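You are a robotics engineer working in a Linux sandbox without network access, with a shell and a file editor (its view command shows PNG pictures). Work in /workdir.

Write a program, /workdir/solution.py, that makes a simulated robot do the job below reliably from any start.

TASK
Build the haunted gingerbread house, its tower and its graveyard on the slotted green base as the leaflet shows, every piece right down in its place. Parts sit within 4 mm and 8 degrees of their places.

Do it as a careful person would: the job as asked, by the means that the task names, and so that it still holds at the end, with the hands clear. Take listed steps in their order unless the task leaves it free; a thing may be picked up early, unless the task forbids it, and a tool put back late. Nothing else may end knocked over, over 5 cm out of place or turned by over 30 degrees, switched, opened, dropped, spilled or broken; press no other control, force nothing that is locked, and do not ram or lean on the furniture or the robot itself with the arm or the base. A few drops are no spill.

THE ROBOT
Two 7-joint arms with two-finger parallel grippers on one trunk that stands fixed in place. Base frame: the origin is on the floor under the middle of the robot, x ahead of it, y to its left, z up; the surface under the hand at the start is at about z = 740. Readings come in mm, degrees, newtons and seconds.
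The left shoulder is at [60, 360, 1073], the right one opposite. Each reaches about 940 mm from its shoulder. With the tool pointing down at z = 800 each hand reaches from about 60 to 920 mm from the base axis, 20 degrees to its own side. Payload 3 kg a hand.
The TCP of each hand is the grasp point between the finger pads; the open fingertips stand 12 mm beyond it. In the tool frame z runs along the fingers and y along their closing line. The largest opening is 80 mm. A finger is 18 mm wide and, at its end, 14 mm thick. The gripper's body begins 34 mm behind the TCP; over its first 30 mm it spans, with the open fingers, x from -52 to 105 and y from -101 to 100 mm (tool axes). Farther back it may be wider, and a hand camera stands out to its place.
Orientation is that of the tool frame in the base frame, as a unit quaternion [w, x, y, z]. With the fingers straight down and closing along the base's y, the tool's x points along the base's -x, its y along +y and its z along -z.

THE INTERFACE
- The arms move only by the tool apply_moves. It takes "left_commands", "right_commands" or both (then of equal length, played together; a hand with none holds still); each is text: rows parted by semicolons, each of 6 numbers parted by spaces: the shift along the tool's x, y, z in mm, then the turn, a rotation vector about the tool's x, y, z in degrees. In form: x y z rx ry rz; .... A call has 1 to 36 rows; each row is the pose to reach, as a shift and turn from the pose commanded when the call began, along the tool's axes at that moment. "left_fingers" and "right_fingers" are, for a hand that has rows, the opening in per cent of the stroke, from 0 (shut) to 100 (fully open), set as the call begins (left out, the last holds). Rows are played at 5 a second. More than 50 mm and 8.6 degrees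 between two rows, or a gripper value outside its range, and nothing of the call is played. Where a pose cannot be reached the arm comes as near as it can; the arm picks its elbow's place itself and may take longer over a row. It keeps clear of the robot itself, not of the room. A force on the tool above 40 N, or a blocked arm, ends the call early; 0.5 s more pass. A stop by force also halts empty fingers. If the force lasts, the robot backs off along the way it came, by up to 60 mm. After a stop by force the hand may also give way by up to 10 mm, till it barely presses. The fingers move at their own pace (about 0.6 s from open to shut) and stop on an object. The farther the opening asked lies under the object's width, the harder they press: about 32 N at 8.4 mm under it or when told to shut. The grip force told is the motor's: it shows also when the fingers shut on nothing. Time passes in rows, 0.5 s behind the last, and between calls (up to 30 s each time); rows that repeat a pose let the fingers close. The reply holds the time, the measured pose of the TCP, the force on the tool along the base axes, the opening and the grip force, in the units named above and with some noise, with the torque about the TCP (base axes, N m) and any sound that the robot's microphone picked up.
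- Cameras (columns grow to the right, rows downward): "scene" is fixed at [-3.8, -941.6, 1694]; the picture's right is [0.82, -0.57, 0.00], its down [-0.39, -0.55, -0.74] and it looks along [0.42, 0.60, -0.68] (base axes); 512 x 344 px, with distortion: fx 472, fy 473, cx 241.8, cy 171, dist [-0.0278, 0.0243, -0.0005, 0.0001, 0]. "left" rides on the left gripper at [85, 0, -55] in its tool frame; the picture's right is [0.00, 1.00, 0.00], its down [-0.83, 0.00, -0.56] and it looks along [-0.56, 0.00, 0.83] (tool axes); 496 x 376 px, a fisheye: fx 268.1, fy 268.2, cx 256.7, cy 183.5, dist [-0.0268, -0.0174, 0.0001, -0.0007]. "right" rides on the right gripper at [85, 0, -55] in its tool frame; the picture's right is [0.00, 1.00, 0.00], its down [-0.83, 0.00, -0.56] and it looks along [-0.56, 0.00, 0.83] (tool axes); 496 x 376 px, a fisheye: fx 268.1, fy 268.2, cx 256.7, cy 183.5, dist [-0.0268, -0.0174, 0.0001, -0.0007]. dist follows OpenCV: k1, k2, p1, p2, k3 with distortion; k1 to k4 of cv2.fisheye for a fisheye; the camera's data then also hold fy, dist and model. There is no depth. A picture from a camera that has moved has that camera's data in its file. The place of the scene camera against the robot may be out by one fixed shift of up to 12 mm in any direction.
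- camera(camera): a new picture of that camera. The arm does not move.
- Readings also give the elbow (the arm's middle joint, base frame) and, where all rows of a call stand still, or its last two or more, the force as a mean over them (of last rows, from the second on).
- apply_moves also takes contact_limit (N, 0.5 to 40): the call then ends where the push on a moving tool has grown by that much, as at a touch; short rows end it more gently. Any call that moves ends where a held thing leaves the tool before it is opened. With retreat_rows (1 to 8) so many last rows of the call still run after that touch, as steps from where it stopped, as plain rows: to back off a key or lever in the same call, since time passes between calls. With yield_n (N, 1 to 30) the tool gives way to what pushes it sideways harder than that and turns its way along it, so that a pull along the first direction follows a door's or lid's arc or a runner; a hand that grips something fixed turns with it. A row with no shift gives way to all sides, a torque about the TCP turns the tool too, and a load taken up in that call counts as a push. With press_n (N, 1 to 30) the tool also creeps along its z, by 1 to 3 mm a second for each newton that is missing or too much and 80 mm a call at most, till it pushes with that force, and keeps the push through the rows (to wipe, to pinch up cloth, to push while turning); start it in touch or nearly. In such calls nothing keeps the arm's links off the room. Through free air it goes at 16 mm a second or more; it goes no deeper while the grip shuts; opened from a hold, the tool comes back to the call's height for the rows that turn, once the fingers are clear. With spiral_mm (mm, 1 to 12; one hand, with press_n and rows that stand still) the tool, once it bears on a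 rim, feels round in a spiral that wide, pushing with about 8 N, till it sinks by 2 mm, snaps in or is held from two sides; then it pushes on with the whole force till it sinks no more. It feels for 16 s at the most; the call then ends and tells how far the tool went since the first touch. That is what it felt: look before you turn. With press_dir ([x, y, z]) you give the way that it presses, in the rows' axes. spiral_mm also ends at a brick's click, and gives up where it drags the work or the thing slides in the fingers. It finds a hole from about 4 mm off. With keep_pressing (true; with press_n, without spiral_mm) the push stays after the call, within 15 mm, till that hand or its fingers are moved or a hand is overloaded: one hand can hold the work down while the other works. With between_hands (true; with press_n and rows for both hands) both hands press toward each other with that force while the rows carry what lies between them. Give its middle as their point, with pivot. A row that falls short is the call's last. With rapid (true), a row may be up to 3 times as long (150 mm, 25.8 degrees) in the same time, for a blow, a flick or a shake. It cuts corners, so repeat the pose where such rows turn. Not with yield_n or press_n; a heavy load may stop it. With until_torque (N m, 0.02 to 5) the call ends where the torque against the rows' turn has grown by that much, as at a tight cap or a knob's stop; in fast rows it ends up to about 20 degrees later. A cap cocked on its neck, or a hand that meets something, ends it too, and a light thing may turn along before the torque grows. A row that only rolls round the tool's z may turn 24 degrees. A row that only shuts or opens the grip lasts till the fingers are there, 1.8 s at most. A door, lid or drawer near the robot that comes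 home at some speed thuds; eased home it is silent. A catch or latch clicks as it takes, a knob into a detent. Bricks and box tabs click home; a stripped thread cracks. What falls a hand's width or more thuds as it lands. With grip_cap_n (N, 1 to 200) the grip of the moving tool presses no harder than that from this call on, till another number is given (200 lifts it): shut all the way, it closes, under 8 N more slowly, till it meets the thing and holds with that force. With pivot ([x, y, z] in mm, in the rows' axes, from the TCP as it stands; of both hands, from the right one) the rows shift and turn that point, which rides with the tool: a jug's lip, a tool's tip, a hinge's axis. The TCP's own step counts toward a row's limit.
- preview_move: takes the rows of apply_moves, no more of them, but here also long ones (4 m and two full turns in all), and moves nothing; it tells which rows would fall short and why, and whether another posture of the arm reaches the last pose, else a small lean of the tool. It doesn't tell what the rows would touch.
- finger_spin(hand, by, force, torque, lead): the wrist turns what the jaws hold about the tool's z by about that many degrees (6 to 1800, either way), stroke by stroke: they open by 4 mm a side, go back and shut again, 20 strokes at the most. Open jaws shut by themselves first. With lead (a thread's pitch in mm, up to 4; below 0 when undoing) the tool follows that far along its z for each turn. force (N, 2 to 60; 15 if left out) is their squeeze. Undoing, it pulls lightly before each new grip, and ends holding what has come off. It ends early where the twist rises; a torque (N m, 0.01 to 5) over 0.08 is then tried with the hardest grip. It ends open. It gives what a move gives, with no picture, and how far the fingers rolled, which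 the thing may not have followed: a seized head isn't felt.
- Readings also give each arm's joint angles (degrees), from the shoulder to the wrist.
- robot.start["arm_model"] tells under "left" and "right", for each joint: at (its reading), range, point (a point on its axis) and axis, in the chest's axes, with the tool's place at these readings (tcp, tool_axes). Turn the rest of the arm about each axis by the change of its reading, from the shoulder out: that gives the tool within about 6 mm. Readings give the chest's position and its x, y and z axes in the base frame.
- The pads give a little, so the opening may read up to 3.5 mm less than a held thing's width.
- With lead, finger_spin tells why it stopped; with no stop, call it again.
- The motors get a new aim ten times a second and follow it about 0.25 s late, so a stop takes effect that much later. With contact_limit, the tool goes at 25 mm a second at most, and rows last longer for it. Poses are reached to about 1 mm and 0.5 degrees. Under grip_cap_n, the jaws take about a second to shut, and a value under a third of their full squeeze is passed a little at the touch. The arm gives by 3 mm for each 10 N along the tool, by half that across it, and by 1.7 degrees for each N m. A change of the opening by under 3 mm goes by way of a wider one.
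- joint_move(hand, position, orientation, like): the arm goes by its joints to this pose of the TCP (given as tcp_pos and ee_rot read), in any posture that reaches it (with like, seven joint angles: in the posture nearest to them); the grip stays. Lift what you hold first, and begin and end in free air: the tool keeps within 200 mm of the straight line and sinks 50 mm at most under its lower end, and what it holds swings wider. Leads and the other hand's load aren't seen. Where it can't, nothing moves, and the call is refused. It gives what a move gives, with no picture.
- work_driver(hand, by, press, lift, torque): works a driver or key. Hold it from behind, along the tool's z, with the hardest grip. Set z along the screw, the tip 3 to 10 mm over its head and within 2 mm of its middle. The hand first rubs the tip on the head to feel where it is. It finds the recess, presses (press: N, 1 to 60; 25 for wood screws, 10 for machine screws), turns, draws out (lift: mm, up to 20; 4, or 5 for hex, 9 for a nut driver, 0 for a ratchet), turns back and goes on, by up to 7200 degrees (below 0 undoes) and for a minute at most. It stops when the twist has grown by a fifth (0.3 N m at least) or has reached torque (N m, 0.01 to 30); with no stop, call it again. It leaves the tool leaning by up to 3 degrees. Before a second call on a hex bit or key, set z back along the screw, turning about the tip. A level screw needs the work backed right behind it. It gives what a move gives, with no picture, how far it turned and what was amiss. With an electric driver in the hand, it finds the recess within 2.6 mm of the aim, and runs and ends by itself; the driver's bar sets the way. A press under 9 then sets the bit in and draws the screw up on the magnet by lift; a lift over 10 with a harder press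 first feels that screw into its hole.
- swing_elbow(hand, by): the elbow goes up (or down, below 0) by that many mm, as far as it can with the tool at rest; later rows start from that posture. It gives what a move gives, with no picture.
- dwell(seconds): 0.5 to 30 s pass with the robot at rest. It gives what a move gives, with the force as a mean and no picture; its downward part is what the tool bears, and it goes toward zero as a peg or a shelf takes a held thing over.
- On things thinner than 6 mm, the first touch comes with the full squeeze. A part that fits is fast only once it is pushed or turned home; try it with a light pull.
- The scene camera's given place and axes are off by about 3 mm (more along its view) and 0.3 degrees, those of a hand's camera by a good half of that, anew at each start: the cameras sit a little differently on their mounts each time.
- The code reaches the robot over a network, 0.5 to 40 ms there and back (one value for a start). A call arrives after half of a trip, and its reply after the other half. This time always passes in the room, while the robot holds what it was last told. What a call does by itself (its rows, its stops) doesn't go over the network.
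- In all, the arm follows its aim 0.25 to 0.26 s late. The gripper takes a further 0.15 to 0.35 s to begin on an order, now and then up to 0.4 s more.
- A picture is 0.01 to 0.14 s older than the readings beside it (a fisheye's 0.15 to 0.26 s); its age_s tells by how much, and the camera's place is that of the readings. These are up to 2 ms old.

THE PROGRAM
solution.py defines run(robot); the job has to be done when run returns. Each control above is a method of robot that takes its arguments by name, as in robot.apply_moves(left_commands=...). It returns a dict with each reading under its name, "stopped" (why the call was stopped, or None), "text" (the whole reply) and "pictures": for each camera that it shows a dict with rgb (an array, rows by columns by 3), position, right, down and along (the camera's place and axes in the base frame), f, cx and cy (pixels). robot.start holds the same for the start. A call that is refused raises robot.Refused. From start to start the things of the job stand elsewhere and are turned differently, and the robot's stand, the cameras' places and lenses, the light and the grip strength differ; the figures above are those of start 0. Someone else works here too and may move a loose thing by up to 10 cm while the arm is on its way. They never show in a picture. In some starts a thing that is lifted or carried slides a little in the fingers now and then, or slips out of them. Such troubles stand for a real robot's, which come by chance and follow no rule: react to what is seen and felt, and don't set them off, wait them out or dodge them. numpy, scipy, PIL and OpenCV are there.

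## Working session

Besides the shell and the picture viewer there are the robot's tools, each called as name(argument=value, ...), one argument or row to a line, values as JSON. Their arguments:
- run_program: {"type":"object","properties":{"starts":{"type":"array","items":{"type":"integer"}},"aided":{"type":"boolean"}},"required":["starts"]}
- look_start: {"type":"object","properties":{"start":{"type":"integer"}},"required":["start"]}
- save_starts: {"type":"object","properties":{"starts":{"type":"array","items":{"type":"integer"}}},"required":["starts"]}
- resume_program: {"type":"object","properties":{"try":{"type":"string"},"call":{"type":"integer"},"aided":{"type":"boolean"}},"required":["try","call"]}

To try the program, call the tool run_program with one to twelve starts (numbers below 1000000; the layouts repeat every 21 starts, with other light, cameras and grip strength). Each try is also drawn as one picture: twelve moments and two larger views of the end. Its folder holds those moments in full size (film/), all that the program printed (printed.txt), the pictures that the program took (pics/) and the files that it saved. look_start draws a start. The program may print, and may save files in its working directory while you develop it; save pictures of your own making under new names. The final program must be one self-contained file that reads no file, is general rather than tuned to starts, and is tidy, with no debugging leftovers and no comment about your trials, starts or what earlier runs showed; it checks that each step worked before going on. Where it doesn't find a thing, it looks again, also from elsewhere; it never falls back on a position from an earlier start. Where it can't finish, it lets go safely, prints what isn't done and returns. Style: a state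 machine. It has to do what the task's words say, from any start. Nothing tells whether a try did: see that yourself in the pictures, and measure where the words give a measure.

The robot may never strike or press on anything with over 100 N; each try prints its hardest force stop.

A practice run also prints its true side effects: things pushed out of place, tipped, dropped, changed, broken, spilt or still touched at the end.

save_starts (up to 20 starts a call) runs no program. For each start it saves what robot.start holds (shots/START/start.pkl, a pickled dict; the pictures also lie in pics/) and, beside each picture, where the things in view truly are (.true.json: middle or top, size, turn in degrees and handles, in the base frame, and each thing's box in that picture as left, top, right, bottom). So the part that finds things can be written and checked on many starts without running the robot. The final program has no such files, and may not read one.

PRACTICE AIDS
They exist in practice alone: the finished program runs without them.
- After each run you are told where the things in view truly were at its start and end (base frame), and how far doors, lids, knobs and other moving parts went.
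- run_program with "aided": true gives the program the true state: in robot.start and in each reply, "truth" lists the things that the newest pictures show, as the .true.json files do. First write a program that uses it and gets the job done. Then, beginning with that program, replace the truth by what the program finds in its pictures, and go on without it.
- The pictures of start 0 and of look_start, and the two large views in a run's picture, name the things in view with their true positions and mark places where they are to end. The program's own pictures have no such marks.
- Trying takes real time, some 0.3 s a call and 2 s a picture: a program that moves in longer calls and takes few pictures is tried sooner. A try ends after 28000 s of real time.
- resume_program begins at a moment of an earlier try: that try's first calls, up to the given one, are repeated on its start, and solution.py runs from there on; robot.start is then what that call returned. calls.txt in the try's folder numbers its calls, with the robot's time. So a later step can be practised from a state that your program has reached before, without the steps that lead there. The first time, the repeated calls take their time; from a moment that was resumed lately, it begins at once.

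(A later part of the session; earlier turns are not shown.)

```bash
cd /workdir/dev; cat src/45_plan.py src/50_body.py
```

```text
@dataclass
class Leg:
    """One carrying of a part: where it is let go and by how many of its sides it is turned there;
    the hand, the grasp and its width, and the posture and the opening for picking it up."""
    cost: float
    part: Thing
    place: Place
    twist: int
    hand: str
    grasp: np.ndarray
    width: float
    joints: np.ndarray
    opening: float


FACED, WELL_FACED = 0.35, 1.2


def heading_costs(part):
    """The cost of each twist at the part's place, for showing another side than the leaflet does."""
    kind = part.kind
    return (20 if kind.faces == 1 else 3) * (part.faced > FACED) * (np.arange(kind.sides) % (kind.sides // kind.faces) > 0)


# Points all over the bench and beside it, and a round patch of points about one.
SITES = np.array(list(product(range(-465, 466, 15), range(-120, 121, 15), [0])), float)
PATCH = np.vstack([[0, 0], circle(0.5, 6), circle(1, 12)]) @ np.eye(2, 3)


class Ways:
    """The ways in which a part can be carried from where it is."""
    STOPOVER = 3.0

    def __init__(self, world, arms, part):
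        self.world, self.arms, self.part = world, arms, part
        self.terrain, self.grasps = Terrain(world.seen(part)), grasps_of(part.kind)
        self.start = self.at(part.pose, part.seated)
        for here, tool in product(self.start, part.misgrips):
            alike = (np.linalg.norm(here.tools[..., :3, 3] - tool[:3, 3], axis=-1) < 9) & (np.abs(here.tools[..., :3, 1] @ tool[:3, 1]) > 0.9)
            here.pick_cost += 1.5 * (alike & (here.tools[..., :3, 2] @ tool[:3, 2] > 0.9))

    def at(self, pose, seated=True):
        return [stances(self.terrain, self.arms[hand], self.grasps, pose, seated) for hand in HANDS]

    def costs(self, start, end):
        """The cost of each way between two poses: by the twist at the end, hand, side and number."""
        return np.array([[here.pick_cost + np.roll(there.put_cost, -twist, 0) for here, there in zip(start, end)]
                         for twist in range(self.part.kind.sides)])

    def leg(self, place, end, later):
        """The best leg to this place, given what each twist there costs later."""
        costs = self.costs(self.start, end) + np.reshape(later, (-1, 1, 1, 1))
        twist, hand, side, number = np.unravel_index(costs.argmin(), costs.shape)
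        here = self.start[hand]
        return Leg(costs.min(), self.part, place, twist, HANDS[hand], self.grasps.tools[side, number],
                   self.grasps.widths[number], here.joints[side, number], here.pick_opening[side, number])

    def rests(self):
        """Places on level, free patches beside the base where the part can be laid, in each way and heading."""
        world, part = self.world, self.part
        patches = carry(world.bench.pose, SITES[:, None] + max(26, 0.8 * part.shape.radius) * PATCH)
        patches[..., 2] = world.floor(patches) + 20
        middles = patches[:, 0]
        free = (np.ptp(patches[..., 2], axis=1) == 0) & (self.terrain.room(patches) > 19)
        free &= np.linalg.norm(middles - world.base.middle, axis=1) > 190
        nearest = np.min([np.linalg.norm(middles - other.middle, axis=1) for other in world.seen(part)], axis=0)
        merits = np.minimum(nearest, 130) - 0.2 * np.linalg.norm(middles - part.middle, axis=1) - 0.2 * middles[:, 0]
        for _ in range(2):
            if free.any():
                middle = middles[free][merits[free].argmax()]
                free &= np.linalg.norm(middles - middle, axis=1) > 100
                for tilt, heading in product(part.kind.rests[bool(part.kind.peg):], range(0, 360, 60)):
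                    pose = shift(*middle) @ turn(z=heading) @ turn(x=tilt) @ shift(*-part.shape.middle)
                    yield Place(0, part.name, inverse(world.bench.pose) @ world.laid_down(part.shape, pose), "bench", False)

    def onward(self, stop, middle, ends):
        """By the part's twist at a stop, the least cost of letting it go there and taking it on to one of the
        ends (place, stances and later costs)."""
        costs = [(self.costs(middle, end).min((1, 2, 3)), later) for _, end, later in ends]
        least = [min(np.min(cost + np.roll(later, -twist)) for cost, later in costs) for twist in range(self.part.kind.sides)]
        return np.array(least) + self.STOPOVER + self.part.stopovers + (stop.on == "base") + 2 * (not stop.socket)

    def first_leg(self, place):
        """The first leg of the best way to this place of the leaflet. The harder the direct way is, the more
        stops are tried at which the part is let go and gripped anew."""
        end, middles = self.at(self.world.goal(place)), []
        ends = [(place, end, heading_costs(self.part))]
        best = self.leg(*ends[0])
        if max(min(here.pick_cost.min() for here in self.start), min(there.put_cost.min() for there in end)) == np.inf:
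            return best
        for stops, worth_trying in ((self.world.sockets(self.part), 6), (self.rests(), 11), ((), 20), ((), 30)):
            if best.cost > worth_trying + self.part.stopovers:
                middles += [(stop, self.at(self.world.goal(stop), stop.socket)) for stop in stops]
                ends[1:] = [(stop, middle, self.onward(stop, middle, ends)) for stop, middle in middles]
                best = min((self.leg(*each) for each in ends), key=lambda leg: leg.cost)
        return best


def best_leg(world, arms, place):
    """The first leg for filling this place with one of the parts seen; None if there is no way."""
    parts = [part for part in world.spare_parts(place.kind) if part.pose is not None]
    there = [part for part in parts if np.linalg.norm((part.pose - world.goal(place))[:3, 3]) < 25]
    legs = [Ways(world, arms, part).first_leg(place) for part in there or parts]
    return min((leg for leg in legs if leg.cost < np.inf), key=lambda leg: leg.cost, default=None)


def leg_aside(world, arms, part):
    """The leg that puts a part aside where it is handy; None if there is none."""
    ways = Ways(world, arms, part)
    sockets = [socket for socket in world.sockets(part) if socket.on == "bench"]
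    for stops in (sockets, ways.rests()):
        middles = [(stop, ways.at(world.goal(stop), stop.socket)) for stop in stops]
        legs = [ways.leg(stop, middle, min(there.pick_cost.min() for there in middle)) for stop, middle in middles]
        if any(leg.cost < np.inf for leg in legs):
            return min(legs, key=lambda leg: leg.cost)
    return None


def rehearsal(world):
    """Fills the open places of a copy of the world one by one, yielding the copy and the place before each."""
    world = world.copy()
    for place in world.open_places():
        yield world, place
        place.part = world.spare_parts(place.kind)[0]
        place.part.pose, place.part.seated, place.part.doubt = world.goal(place), True, 0


def hardest_place(world, arms, base_pose, enough=np.inf):
    """The highest cost of letting a part go at one of the open places, with the base at this pose, or
    the first such cost that is high enough."""
    world, worst = world.copy(), 0.0
    world.put_ground(world.base, base_pose)
    for part in world.spare_parts():
        part.pose = None
    for later, place in rehearsal(world):
        terrain, grasps = Terrain(later.seen()), grasps_of(KINDS[place.kind])
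        worst = max(worst, min(stances(terrain, arm, grasps, later.goal(place), True).put_cost.min() for arm in arms.values()))
        if worst >= enough:
            break
    return worst


def shut_in(world, arms):
    """The loose parts that will be much harder to pick up in their turn than they are now."""
    def pick_cost(within, part):
        return min(here.pick_cost.min() for here in Ways(within, arms, part).start)

    parts = []
    for later, place in rehearsal(world):
        part = later.spare_parts(place.kind)[0]
        now = world.parts[later.parts.index(part)]
        if part.pose is not None and not part.seated and (cost := pick_cost(later, part)) > 3.5:
            parts += [now] * bool(cost > pick_cost(world, now) + 2)
    return parts


# ----------------------------------------------------------------------------------------------
# Sliding the base to where the hands can reach all of it
# ----------------------------------------------------------------------------------------------

BASE_RIM = np.unique(BASE.edges["at"][:, :2].round(), axis=0) @ np.eye(2, 3) - 7.5 * UP


def base_path(world, arms):
    """Close poses that lead the base, clear of the racks, to the nearest pose at which the hands reach all
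    its places with ease. The path is empty if they reach them where it stands."""
    start = world.base.pose
    best = min(12, hardest_place(world, arms, start)), []
    if best[0] < 8:
        return []
    terrain = Terrain([world.bench] + world.borne_by(world.bench) + [world.leaflet] * (world.leaflet.pose is not None))
    heading = yaw_of(inverse(world.bench.pose) @ start)
    goals = [world.bench.pose @ shift(0, -nearer, BASE_Z - RACK_Z) @ turn(z=heading + swing)
             for nearer, swing in product((20, 45, 65), range(-40, 41, 8))]
    for goal in sorted(goals, key=lambda goal: np.linalg.norm(carry(goal, BASE_RIM) - carry(start, BASE_RIM), axis=1).max()):
        path = between(start, goal, 5, 1.5)
        if terrain.room(carry(np.array(path), BASE_RIM)).min() >= min(7, terrain.room(carry(start, BASE_RIM))):
            best = min(best, (hardest_place(world, arms, goal, best[0]), path), key=lambda found: found[0])
            if best[0] < 4.5:
                break
    return best[1]


def handle_leg(world, arms, place, path):
    """The leg on which the side wall in this place, gripped low by its ends, draws the base along the path."""
    ways = Ways(world, arms, place.part)
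    tools = ways.grasps.tools[0]
    for here in ways.start:
        here.pick_cost += np.where(ways.grasps.widths > 2 * PANEL, tools[:, 2, 3] / 10, np.inf)
    leg = ways.leg(place, ways.at(path[-1] @ inverse(world.base.pose) @ place.part.pose), (0, np.inf))
    return leg if leg.cost < np.inf else None


def swept_parts(world, path):
    """The loose parts that the base would touch on this path."""
    return [part for part in world.spare_parts() if part.pose is not None and not part.seated
            and Terrain([part]).room(carry(np.array(path), BASE_RIM)).min() < 5]


# ----------------------------------------------------------------------------------------------
# Moving the arms
# ----------------------------------------------------------------------------------------------

class Setback(Exception):
    """A step did not go as meant."""


ROW_SHIFT, ROW_TURN, CALL_ROWS = 45.0, 8.0, 36
SHORT = "the arm fell short"
JOINT_WEIGHTS = np.array([1.6, 1.4, 1.0, 1.0, 0.6, 0.6, 0.35])
DETOURS = np.array([(-back, 0, up) for back in (0, 50, 130, 250) for up in (0, 30, 70, 120, 180, 260)][1:], float)


def between(start, goal, step=ROW_SHIFT, swing=ROW_TURN):
    """Poses on the straight way from start to goal, a row apart; the last is the goal."""
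    distance, angle = apart(start, goal)
    shares = np.linspace(0, 1, 1 + max(1, int(np.ceil(max(distance / step, angle / swing)))))[1:]
    spin = rotation_vector(start[:3, :3].T @ goal[:3, :3])
    return [shift(*(share * (goal - start)[:3, 3])) @ start @ turn(*(share * spin)) for share in shares]


def as_rows(start, poses):
    steps = inverse(start) @ np.array(poses)
    rows = np.hstack([steps[:, :3, 3], rotation_vector(steps[:, :3, :3])])
    return "; ".join(" ".join(f"{value:.3f}" for value in row) for row in rows)


class Body:
    """The robot with its newest readings, what each hand holds (a part and its pose in the tool), and
    each hand's drift: the move from where it reads as being to where its camera last showed it to be."""

    def __init__(self, robot, world):
        self.robot, self.world, self.reading = robot, world, robot.start
        self.arms = arms_of(robot.start)
        self.loads, self.drifts = {hand: None for hand in HANDS}, {hand: np.eye(4) for hand in HANDS}

    def tool(self, hand):
        w, x, y, z = self.reading[f"{hand}_ee_rot"]
        return self.drifts[hand] @ pose_of(self.reading[f"{hand}_tcp_pos"], Rotation.from_quat([x, y, z, w]).as_matrix())

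    def joints(self, hand):
        return self.arms[hand].solve(self.tool(hand)[None], np.array([self.reading[f"{hand}_joint angles"]]))[0][0]

    def gap(self, hand):
        return self.reading[f"{hand}_finger_gap"]

    def balls(self, hand):
        """Balls that cover this arm, with the berth that the robot gives it; also its load and their way down."""
        balls = self.arms[hand].all_balls(self.joints(hand)[None])[0] + (0, 0, 0, BERTH)
        if self.loads[hand]:
            part, in_tool = self.loads[hand]
            balls = np.vstack([balls, [*carry(self.tool(hand) @ in_tool, part.shape.middle), part.shape.radius]])
            balls = np.vstack([balls, balls - (0, 0, APPROACH, 0)])
        return balls

    def place_loads(self):
        """Notes in the world where the parts in the hands now are."""
        for hand, load in self.loads.items():
            if load:
                load[0].pose = self.tool(hand) @ load[1]

    def terrain(self, *but):
        return Terrain(self.world.seen(*but, *(load[0] for load in self.loads.values() if load)))

    def play(self, hand, poses, opening=None, **options):
        """Takes the tool through these poses. Returns why it was stopped, if it was."""
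        poses = list(poses)
        while poses:
            start = self.tool(hand)
            turns = np.linalg.norm(rotation_vector(start[:3, :3].T @ np.array(poses)[:CALL_ROWS - 1, :3, :3]), axis=1)
            count = max(1, (np.maximum.accumulate(turns) < 150).sum())
            call, poses = between(start, poses[0])[:-1][:1] + poses[:count], poses[count:]
            orders = {f"{hand}_commands": as_rows(start, call), **options}
            if opening is not None:
                orders[f"{hand}_fingers"], opening = float(np.clip(100 * opening / STROKE, 0, 100)), None
            self.reading = self.robot.apply_moves(**orders)
            if self.reading["stopped"]:
                return self.reading["stopped"]
            if apart(self.tool(hand), call[-1])[0] > 25:
                return SHORT
        return None

    def slide(self, hand, goal, step=ROW_SHIFT, **options):
        """A straight move."""
        return self.play(hand, between(self.tool(hand), goal, step), **options)

    def settle(self, hand, goal, within):
        """Small moves until the tool reads as being at the goal."""
        for _ in range(3):
            distance, angle = apart(self.tool(hand), goal)
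            if distance < within and angle < 2 * within:
                break
            self.slide(hand, goal, 15)

    def fingers(self, hand, opening):
        self.play(hand, [self.tool(hand)], opening)

    def rest(self):
        self.reading = self.robot.dwell(seconds=0.5)

    def room_along(self, hand, postures, terrain, others, gaps):
        """The room around the arm, its load and its hand, with each of these gaps, at each posture."""
        arm = self.arms[hand]
        tools, balls = arm.forward(postures)[0], arm.all_balls(postures)
        rooms = [terrain.arm_room(tools, arm.balls(postures)) + 2, ball_gap(balls, others) - 10,
                 ball_gap(balls[:, -len(HAND_BALLS):], arm.trunk) - 10, *(terrain.finger_room(tools, gap) for gap in gaps)]
        if self.loads[hand]:
            part, in_tool = self.loads[hand]
            rooms.append(terrain.room(carry(tools @ in_tool, part.shape.skin[::2])))
        return np.min(rooms, axis=0)

    def route(self, hand, goal, terrain, gaps):
        """Legs of close postures that lead to the goal posture through free air, with a load low and over the
        bench; None if there are none."""
        arm, others = self.arms[hand], self.balls(OTHER[hand])
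        ends = np.array([self.joints(hand), goal])
        end_tools = arm.forward(ends)[0]
        end_rooms = self.room_along(hand, ends, terrain, others, gaps)
        nodes = [ends, [arm.home, np.r_[arm.home[:6], ends[0, 6]], np.r_[arm.home[:6], ends[1, 6]]]]
        for joints, tool in zip(ends, end_tools):
            postures, strain = arm.solve(np.array([shift(*way) @ tool for way in DETOURS]), np.tile(joints, (len(DETOURS), 1)))
            nodes.append(postures[np.isfinite(strain)])
        nodes = np.concatenate(nodes)

        def is_free(postures):
            away = np.linalg.norm(arm.forward(postures)[0][:, None, :3, 3] - end_tools[:, :3, 3], axis=2)
            wanted = np.minimum(14, (np.minimum(end_rooms, 10) - 1.5 + 0.08 * np.maximum(0, away - 40)).min(1))
            return self.room_along(hand, postures, terrain, others, gaps) >= wanted

        def leg(a, b):
            return np.linspace(nodes[a], nodes[b], 2 + int(np.linalg.norm((nodes[a] - nodes[b]) * JOINT_WEIGHTS) / 1.5))

        nodes = nodes[is_free(nodes) | (np.arange(len(nodes)) < 2)]
        lengths = 8 + np.linalg.norm((nodes[:, None] - nodes) * JOINT_WEIGHTS, axis=2)
        if self.loads[hand]:
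            _, y, z = carry(inverse(self.world.bench.pose), arm.forward(nodes)[0][:, :3, 3]).T
            lengths += np.maximum(0, z) / 5 + 2 * np.maximum(0, -120 - y)
        checked = set()
        for _ in range(400):
            before = dijkstra(lengths, indices=1, return_predecessors=True)[1]
            if before[0] < 0:
                return None
            path = [0]
            while path[-1] != 1:
                path.append(before[path[-1]])
            for a, b in zip(path, path[1:]):
                if (a, b) not in checked and not is_free(leg(a, b)).all():
                    lengths[a, b] = lengths[b, a] = 0
                    break
                checked.add((a, b))
            else:
                return [leg(a, b) for a, b in zip(path, path[1:])]
        return None

    def travel(self, hand, goal, opening=None):
        """Takes the arm to this posture through free air, moving the other arm away if need be."""
        terrain, gaps = self.terrain(), np.unique(np.linspace(self.gap(hand), opening or self.gap(hand), 3).round())
        crowded = ball_gap(self.arms[hand].all_balls(goal[None]), self.balls(OTHER[hand]))[0] < 20
        may_park = not (self.is_parked(OTHER[hand]) or self.loads[OTHER[hand]] or goal is self.arms[hand].home)
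        legs = None if crowded and may_park else self.route(hand, goal, terrain, gaps)
        if legs is None and may_park:
            self.park(OTHER[hand])
            legs, may_park = self.route(hand, goal, terrain, gaps), False
        if legs is None:
            raise Setback(f"no free way for the {hand} arm")
        poses = [self.tool(hand)]
        for leg in legs:
            tools = self.arms[hand].forward(leg)[0]
            paces = np.clip(self.room_along(hand, leg, terrain, self.balls(OTHER[hand]), gaps) / 18, 0.4, 1)
            for tool, beyond, pace in zip(tools, tools[1:], paces[1:]):
                distance, angle = apart(poses[-1], beyond)
                if distance > pace * ROW_SHIFT or angle > pace * ROW_TURN:
                    poses += between(poses[-1], tool)
            poses += between(poses[-1], tools[-1]) + [tools[-1]]
        stopped = self.play(hand, poses[1:-1], opening)
        if stopped == SHORT and may_park:
            self.park(OTHER[hand])
            self.travel(hand, goal, opening)
        elif stopped:
            raise Setback(f"the {hand} arm was stopped on its way: {stopped}")

    def is_parked(self, hand):
        return np.linalg.norm(self.tool(hand)[:3, 3] - self.arms[hand].forward(self.arms[hand].home[None])[0][0, :3, 3]) < 30

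    def park(self, hand):
        if not self.is_parked(hand):
            self.travel(hand, self.arms[hand].home)
```

```bash
cd /workdir/dev; cat src/60_view.py
```

```text
# ----------------------------------------------------------------------------------------------
# Pictures
# ----------------------------------------------------------------------------------------------

# Each colour in a balanced picture, as (red less green, blue less green, log of brightness):
# its middle, the way in which shade spreads it, and its width across that way.
PALETTE = {
    PALE: ((0.17, -0.16, 0.10), (-0.02, 0.00, 0.20), 0.030),
    BLUE: ((-0.10, 0.05, 0.02), (-0.01, 0.01, 0.10), 0.019),
    WOOD: ((0.43, -0.35, 0.01), (-0.03, 0.00, 0.10), 0.030),
    GREEN: ((-0.09, -0.37, -0.24), (0.01, 0.02, 0.10), 0.035),
    BISCUIT: ((0.76, -0.46, -0.56), (-0.18, 0.08, 0.30), 0.090),
    PURPLE: ((0.51, 0.40, -0.34), (-0.01, -0.08, 0.13), 0.081),
    ORANGE: ((0.95, -0.62, -0.25), (-0.05, 0.05, 0.25), 0.090),
    BRICK: ((0.77, -0.19, -0.96), (-0.20, 0.02, 0.28), 0.146),
    STONE: ((0.33, -0.26, -0.19), (-0.06, 0.03, 0.24), 0.073),
    LIQUORICE: ((0.49, -0.22, -1.15), (-0.17, 0.04, 0.44), 0.103),
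    YELLOW: ((0.42, -0.95, -0.30), (0.00, 0.05, 0.30), 0.080),
    BLACK: ((0.08, -0.08, -1.60), (0.00, 0.00, 0.40), 0.100),
}
# How far a pixel that looks like one colour (column) still speaks for another (row).
KINSHIP = np.eye(len(PALETTE) + 1, len(PALETTE), dtype=np.float32)
KINSHIP[PALE, STONE] = KINSHIP[STONE, PALE] = KINSHIP[BISCUIT, YELLOW] = 1.0
KINSHIP[BISCUIT, [ORANGE, BRICK]] = KINSHIP[[ORANGE, BRICK], BISCUIT] = KINSHIP[LIQUORICE, [BRICK, BLACK]] = 0.6
# The logs of red and of blue over green for the table, the mat, the racks and the base.
BACKDROP = np.array([(0.16, -0.18), (-0.10, 0.05), (0.37, -0.45), (-0.08, -0.40)])


@lru_cache(maxsize=32)
def gripper_shape(gap):
    """The fingers at this gap and the hand's body, for telling what they hide."""
    low, high = gripper_boxes(gap)
    return Shape([block(*zip(a, b), PALE, 100) for a, b in zip(low - 1, high + 1)][:2 * len(FINGER) + 4])


def colour_features(rgb):
    level = rgb.mean(-1) + 8
    return np.stack([(rgb[..., 0] - rgb[..., 1]) / level, (rgb[..., 2] - rgb[..., 1]) / level, np.log(level)], -1)


def sample(image, pixels):
    """The image's values at these places (any array of column and row)."""
    flat = pixels.reshape(-1, 2).astype(np.float32)
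    flat = np.pad(flat, ((0, -len(flat) % 256 + 256), (0, 0))).reshape(-1, 256, 2)
    values = cv2.remap(image, flat, None, cv2.INTER_LINEAR, borderMode=cv2.BORDER_REPLICATE)
    return values.reshape(-1, *image.shape[2:])[:pixels.size // 2].reshape(pixels.shape[:-1] + image.shape[2:])


class Camera:
    """What has been learnt of a hand's camera: its true pose in the one given, and its colour cast."""

    def __init__(self):
        self.mount, self.tints = np.eye(4), np.zeros((200, 200), np.float32)

    def learn_tints(self, rgb):
        logs = np.log(rgb[:250:3, ::3][rgb[:250:3, ::3, 1] > 50] + 4)
        self.tints += np.histogram2d(logs[:, 0] - logs[:, 1], logs[:, 2] - logs[:, 1], 200, [(-1.005, 0.995)] * 2)[0]

    def gains(self):
        """The gains of red, green and blue that bring the backdrop to its usual colours."""
        density = cv2.GaussianBlur(self.tints, (0, 0), 2.5) ** 0.25
        match = sum(density[x - 25:x + 26, y - 25:y + 26] for x, y in np.rint(100 + 100 * BACKDROP).astype(int))
        red, blue = (np.array(np.unravel_index(match.argmax(), match.shape)) - 25) / 100
        return np.exp([-red, 0, -blue]).astype(np.float32)


class View:
    """A hand camera's picture, with the grippers (shape and pose) as they stood. Its drift is the twist
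    by which the arm's true place differs from the one that was read."""

    def __init__(self, picture, camera, grippers):
        self.camera, self.grippers, self.drift = camera, grippers, np.eye(4)
        axes = Rotation.from_matrix(np.array([picture["right"], picture["down"], picture["along"]]).T)
        self.given = pose_of(picture["position"], axes.as_matrix())
        self.focal, self.centre = np.array([picture["f"], picture["fy"]]), np.array([picture["cx"], picture["cy"]])
        self.bend = np.r_[np.array(picture["dist"])[::-1], 1.0]
        self.rgb = cv2.GaussianBlur(np.asarray(picture["rgb"], np.float32), (0, 0), 0.6)
        camera.learn_tints(self.rgb)

    @property
    def pose(self):
        return self.given @ self.drift @ self.camera.mount

    @property
    def eye(self):
        return self.pose[:3, 3]

    def features(self):
        features = colour_features(self.rgb * self.camera.gains())
        near = [np.linalg.norm(features[..., :2] - PALETTE[colour][0][:2], axis=-1) < 0.08 for colour in (BLUE, GREEN)]
        levels = np.concatenate([features[..., 2][mask] - PALETTE[colour][0][2] for mask, colour in zip(near, (BLUE, GREEN))])
        features[..., 2] -= np.median(levels) if len(levels) > 2000 else np.percentile(features[..., 2], 75)
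        return features

    @cached_property
    def percentages(self):
        """For each colour, a picture of how likely each pixel is to show it. Black means a small dark spot,
        icing a thin bright line, and yellow a hue that is yellower than biscuit."""
        features, odds = self.features(), np.zeros((len(PALETTE), *self.rgb.shape[:2]), np.float32)
        for colour, (middle, streak, width) in PALETTE.items():
            whiten = np.linalg.inv(np.linalg.cholesky(np.outer(streak, streak) + np.diag([width, width, 0.12]) ** 2))
            off = cv2.transform(features, np.column_stack([whiten, -whiten @ middle]))
            odds[colour] = np.linalg.det(whiten) / (1 + np.einsum("ijk,ijk->ij", off, off) / 7) ** 5
        chances = np.tensordot(KINSHIP, odds, 1) / (odds.sum(0) + 0.3)
        dip = cv2.morphologyEx(np.log(self.rgb[..., 0] + 8), cv2.MORPH_BLACKHAT, np.ones((11, 11)))
        ridge = cv2.dilate(cv2.morphologyEx(np.log(self.rgb[..., 2] + 8), cv2.MORPH_TOPHAT, np.ones((9, 9))), np.ones((3, 3)))
        redness, blueness = features[..., 0], features[..., 1]
        chances[BLACK], chances[ICING] = dip / (dip + 0.2), np.clip(ridge / 0.5 - 0.2, 0, 1)
        chances[YELLOW] = np.clip((-blueness / np.maximum(redness - blueness, 0.9) - 0.4) / 0.2, 0, 1)
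        return np.rint(100 * chances).astype(np.uint8)

    def chances(self, colour):
        return self.percentages[colour] * np.float32(0.01)

    @cached_property
    def relief(self):
        """How much each pixel's brightness stands out from that of the pale ones around it, from 0 to 1."""
        level = np.clip(100 * self.features()[..., 2] + 170, 0, 255)
        size = round(55 * self.focal[0] / np.clip(self.eye[2] - TABLE_Z, 110, 400)) | 1
        neutral = 255 * (np.indices(level.shape).sum(0) % 2)
        excess = level - cv2.medianBlur(np.where(self.chances(PALE) > 0.6, level, neutral).astype(np.uint8), size) - 0.5
        return cv2.morphologyEx(np.clip(np.maximum(excess, -0.5 * excess) / 7 - 0.4, 0, 1), cv2.MORPH_CLOSE, np.ones((5, 5)))

    def chance(self, colours, pixels):
        """How likely each place in the picture (the first axis goes with the colours) shows its colour."""
        found = np.zeros(pixels.shape[:-1], np.float32)
        for colour in np.unique(colours):
            found[colours == colour] = 0.01 * sample(self.percentages[colour], pixels[colours == colour])
        return found

    def pixels(self, points):
        pose = self.pose
        x, y, z = pose[:3, :3].T @ (points - pose[:3, 3]).reshape(-1, 3).T
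        off_axis = np.sqrt(x * x + y * y) + 1e-9
        angle = np.minimum(np.arctan2(off_axis, z), 1.4)
        bent = angle * np.polyval(self.bend, angle * angle) / off_axis
        pixels = [x * bent * self.focal[0] + self.centre[0], y * bent * self.focal[1] + self.centre[1]]
        return np.stack(pixels, 1).reshape(*points.shape[:-1], 2)

    def scale(self, points):
        """Pixels to a millimetre at these points."""
        return self.focal[0] / np.linalg.norm(points - self.eye, axis=-1)

    def rays(self, pixels):
        flat = (pixels - self.centre) / self.focal
        angle = bent = np.maximum(np.linalg.norm(flat, axis=-1, keepdims=True), 1e-9)
        for _ in range(5):
            angle = np.minimum(bent / np.polyval(self.bend, angle ** 2), 1.4)
        return np.concatenate([flat / bent * np.sin(angle), np.cos(angle)], -1) @ self.pose[:3, :3].T

    def bare(self, screens):
        """A picture that is one where the view shows none of these screens (shape and pose)."""
        height, width = self.rgb.shape[:2]
        pixels = np.stack(np.meshgrid(np.arange(1.5, width, 4), np.arange(1.5, height, 4)), -1)
        free = in_sight(self.eye, self.eye + 3000 * self.rays(pixels.reshape(-1, 2)), screens).reshape(pixels.shape[:2])
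        return cv2.erode(cv2.resize(free.astype(np.float32), (width, height)), np.ones((3, 3)))

    @cached_property
    def field(self):
        """A picture that is one where the view is good and shows no gripper."""
        inside = np.zeros(self.rgb.shape[:2], np.float32)
        cv2.circle(inside, np.rint(self.centre).astype(int), round(0.92 * self.focal[0]), 1, -1)
        return np.pad((inside * self.bare(self.grippers))[2:-2, 2:-2], 2)

    def sees(self, points, things):
        """Which points lie in the picture, with no gripper and none of these things before them."""
        pixels = self.pixels(points)
        seen = ((pixels > 3) & (pixels < np.array(self.rgb.shape[1::-1]) - 4)).all(1)
        seen &= np.linalg.norm((pixels - self.centre) / self.focal, axis=1) < 0.92
        seen[seen] = in_sight(self.eye, points[seen], self.grippers + screens_of(things))
        return seen


def screens_of(things):
    return [(thing.shape, thing.pose) for thing in things]


def in_sight(eye, points, screens):
    """Which points the eye sees past these screens (shape and pose)."""
    seen = np.ones(len(points), bool)
    if len(points):
        rays, reach = unit(points - eye), np.linalg.norm(points - eye, axis=1)
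        for shape, pose in screens:
            way = carry(pose, shape.middle) - eye
            if ((rays @ way) ** 2).max() > way @ way - shape.radius ** 2:
                seen &= shape.entry(pose, eye, rays) > reach - 1.5
    return seen


# ----------------------------------------------------------------------------------------------
# Fitting the models to the pictures
# ----------------------------------------------------------------------------------------------

MOUNT_SPREAD, DRIFT_SPREAD = (2, 2, 2.5, 0.2, 0.2, 0.2), (1.2, 1.2, 1.2, 0.15, 0.15, 0.15)


def twisted(twist):
    return shift(*twist[:3]) @ turn(*twist[3:])


def twist_of(pose):
    return np.r_[pose[:3, 3], rotation_vector(pose[:3, :3])]


@dataclass
class Guess:
    """A pose for a thing. It may differ from the first one by a twist (mm and degrees, in the frame
    given) of about this spread."""
    thing: Thing
    first: np.ndarray
    frame: np.ndarray
    spread: tuple
    twist: np.ndarray = field(default_factory=lambda: np.zeros(6))

    @property
    def pose(self):
        return self.frame @ twisted(self.twist) @ inverse(self.frame) @ self.first


def level_guess(thing, pose, across=20.0, up=0.01, tilt=0.001, heading=30.0):
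    return Guess(thing, pose, shift(*carry(pose, thing.shape.middle)), (across, across, up, tilt, tilt, heading))


@dataclass
class Matches:
    """Edge points of a model, each with the picture's edge nearby: how far outward that lies (pixels),
    how clear it is (0 to 1), how a move of the point shows across the edge, the point's length, and
    the chance that its colour goes on beyond it."""
    at: np.ndarray
    offset: np.ndarray
    clarity: np.ndarray
    slope: np.ndarray
    length: np.ndarray
    beyond: np.ndarray


def visible_outline(view, shape, pose, others):
    """The outline's points that the view sees, their pixels, and the outward ways in the picture."""
    edges = shape.outline(pose, view.eye)
    margin = edges["inward"] * (1.5 / view.scale(edges["at"]))[:, None]
    edges = edges[view.sees(np.concatenate([edges["at"] + margin, edges["at"] - margin]), others).reshape(2, -1).all(0)]
    pixels, ahead, inside = view.pixels(edges["at"] + np.array([0 * edges["along"], edges["along"], edges["inward"]]))
    outward = unit((ahead - pixels)[:, ::-1] * (1, -1))
    return edges, pixels, -outward * np.sign(dot(outward, inside - pixels))[:, None]


def match_edges(view, shape, pose, others, reach):
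    """Searches across the model's outline, up to reach (mm), for the picture's edges."""
    edges, pixels, outward = visible_outline(view, shape, pose, others)
    scale, rows = view.scale(edges["at"]), np.arange(len(edges))
    reach = np.clip(reach * scale, 1.6, 16)
    steps = np.arange(-4 - 2 * np.ceil(reach.max(initial=0)), 5 + 2 * np.ceil(reach.max(initial=0))) / 2
    line = pixels[:, None] + steps[:, None] * outward[:, None]
    rgb = sum(sample(view.rgb, line + side * (outward[:, ::-1] * (1, -1))[:, None]) for side in (-1, 0, 1)) / 3
    piped, blue = (edges["colour"] == ICING)[:, None], rgb[..., 2]
    ridge = 1.5 * np.maximum(0, blue[:, 3:-3] - np.maximum(blue[:, :-6], blue[:, 6:]))
    strength = np.where(piped, ridge, np.linalg.norm(rgb[:, 4:-2] - rgb[:, 2:-4], axis=2))
    before, peak, after = strength[:, :-2], strength[:, 1:-1], strength[:, 2:]
    contrast, chance = peak / (rgb[:, 4:-4].mean(2) + 30), view.chance(edges["colour"], line)
    icing = view.chance(np.full(len(edges), ICING), line[:, 8:]) * (edges["colour"] == BISCUIT)[:, None]
    inside, outside = np.maximum(chance[:, :-8], chance[:, 2:-6]), np.maximum(chance[:, 8:], icing) * ~piped
    clarity = contrast / (contrast + 0.06) * (0.3 + 0.7 * inside) * (1 - 0.6 * outside) * ((peak >= before) & (peak > after))
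    away = np.abs(steps[4:-4]) / reach[:, None]
    best = (clarity * np.where(away <= 1, 1 - 0.4 * away ** 2, 0)).argmax(1)
    before, peak, after = before[rows, best], peak[rows, best], after[rows, best]
    offset = steps[4:-4][best] + 0.25 * (after - before) / np.maximum(2 * peak - before - after, 1e-6)
    slope = np.stack([dot(view.pixels(edges["at"] + 0.1 * axis) - pixels, outward) / 0.1 for axis in np.eye(3)], 1)
    clarity = clarity[rows, best] * (away[rows, best] <= 1)
    beyond = chance[:, -1] * ~np.isin(edges["colour"], (PALE, STONE, ICING))
    return Matches(edges["at"], np.where(clarity > 0, offset, 0), clarity, slope, edges["length"] * scale, beyond)


def twist_rates(frame, matches):
    """How the matched points move across their edges, for each part of a twist in this frame."""
    slope, arm = matches.slope @ frame[:3, :3], (matches.at - frame[:3, 3]) @ frame[:3, :3]
    return np.hstack([slope, np.radians(np.cross(arm, slope))])


def fit(views, guesses, things, reaches, drifting=False, cameras=()):
    """Moves the guesses until the models' outlines lie on the pictures' edges, and with them the views'
    drifts, if asked, and the mounts of the cameras named. The things may hide the outlines."""
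    drifters = list(views) if drifting else []
    unknowns = [*guesses, *drifters, *cameras]
    spreads = [guess.spread for guess in guesses] + [DRIFT_SPREAD] * len(drifters) + [MOUNT_SPREAD] * len(cameras)
    prior = np.concatenate(spreads) ** -2.0
    for reach in reaches:
        rates, offsets, weights, limits = [], [], [], []
        for view, guess in product(views, guesses):
            found = match_edges(view, guess.thing.shape, guess.pose, [t for t in things if t is not guess.thing], reach)
            own, seeing = twist_rates(guess.frame @ shift(*guess.twist[:3]), found), -twist_rates(view.pose, found)
            rates.append(np.hstack([own * (unknown is guess) + seeing * (unknown is view or unknown is view.camera)
                                    for unknown in unknowns]))
            scale = view.scale(found.at)
            offsets.append(found.offset)
            weights.append(found.clarity ** 2 * found.length / 6 / (0.3 ** 2 + (0.25 * scale) ** 2))
            limits.append(np.maximum(0.5, 0.3 * reach * scale))
        rates, offsets, weights, limits = map(np.concatenate, (rates, offsets, weights, limits))
        twists = np.concatenate([guess.twist for guess in guesses] + [twist_of(view.drift) for view in drifters]
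                                + [twist_of(camera.mount) for camera in cameras])
        step = np.zeros(len(prior))
        for slack in (3, 1.7, 1, 1):
            trust = weights / (1 + ((offsets - rates @ step) / (slack * limits)) ** 2) ** 2
            stiffness = rates.T @ (rates * trust[:, None]) + np.diag(prior)
            step = np.linalg.solve(stiffness, rates.T @ (trust * offsets) - prior * twists)
        twists = iter((twists + step).reshape(-1, 6))
        for guess in guesses:
            guess.twist = next(twists)
        for view in drifters:
            view.drift = twisted(next(twists))
        for camera in cameras:
            camera.mount = twisted(next(twists))


def facing_spots(view, shape, pose):
    """The spots on the shape's faces that are turned to the view: places, colours, areas in pixels."""
    at, normals = carry(pose, shape.spots["at"]), shape.spots["normal"] @ pose[:3, :3].T
    facing = dot(unit(view.eye - at), normals)
    keep = facing > 0.15
    return at[keep], shape.spots["colour"][keep], (shape.spots["area"] * facing * view.scale(at) ** 2)[keep]


@dataclass
class Verdict:
    """How well pictures bear out a pose: the shares of the outline that lie on clear edges and of the
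    faces that have their colour, the share of the surroundings that have it too, and the length
    of outline seen (pixels)."""
    edges: float
    inside: float
    around: float
    seen: float


def judge(views, shape, pose, others):
    sums = np.zeros(4)
    for view in views:
        found = match_edges(view, shape, pose, others, 1.5)
        at, colours, areas = facing_spots(view, shape, pose)
        areas = areas * view.sees(at, others)
        close = 1 / (1 + (found.offset / np.maximum(0.8, 0.7 * view.scale(found.at))) ** 4)
        sums += (found.length @ (np.minimum(1, found.clarity / 0.45) * close),
                 found.length.sum() * (areas @ view.chance(colours, view.pixels(at))) / max(areas.sum(), 1e-6),
                 found.length @ found.beyond, found.length.sum())
    return Verdict(*(sums[:3] / max(sums[3], 1e-6)), sums[3])


def mark_shares(views, kind, poses, others):
    """For each of these poses of the same form, how well their colours show at the marks that the
    views would see, and how much of the marks they would see at all."""
    at, normals = carry(poses, kind.marks["at"]), kind.marks["normal"] @ np.swapaxes(poses[..., :3, :3], -1, -2)
    shown, seen = np.zeros((2, len(poses)))
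    for view in views:
        weights = np.clip(3 * dot(unit(view.eye - at), normals) - 0.5, 0, 1) * view.scale(at)
        weights *= view.sees(at.reshape(-1, 3), others).reshape(weights.shape)
        shown += dot(weights, view.chance(kind.marks["colour"], view.pixels(at).swapaxes(0, 1)).T - 0.25)
        seen += weights.sum(1)
    return shown, seen
```

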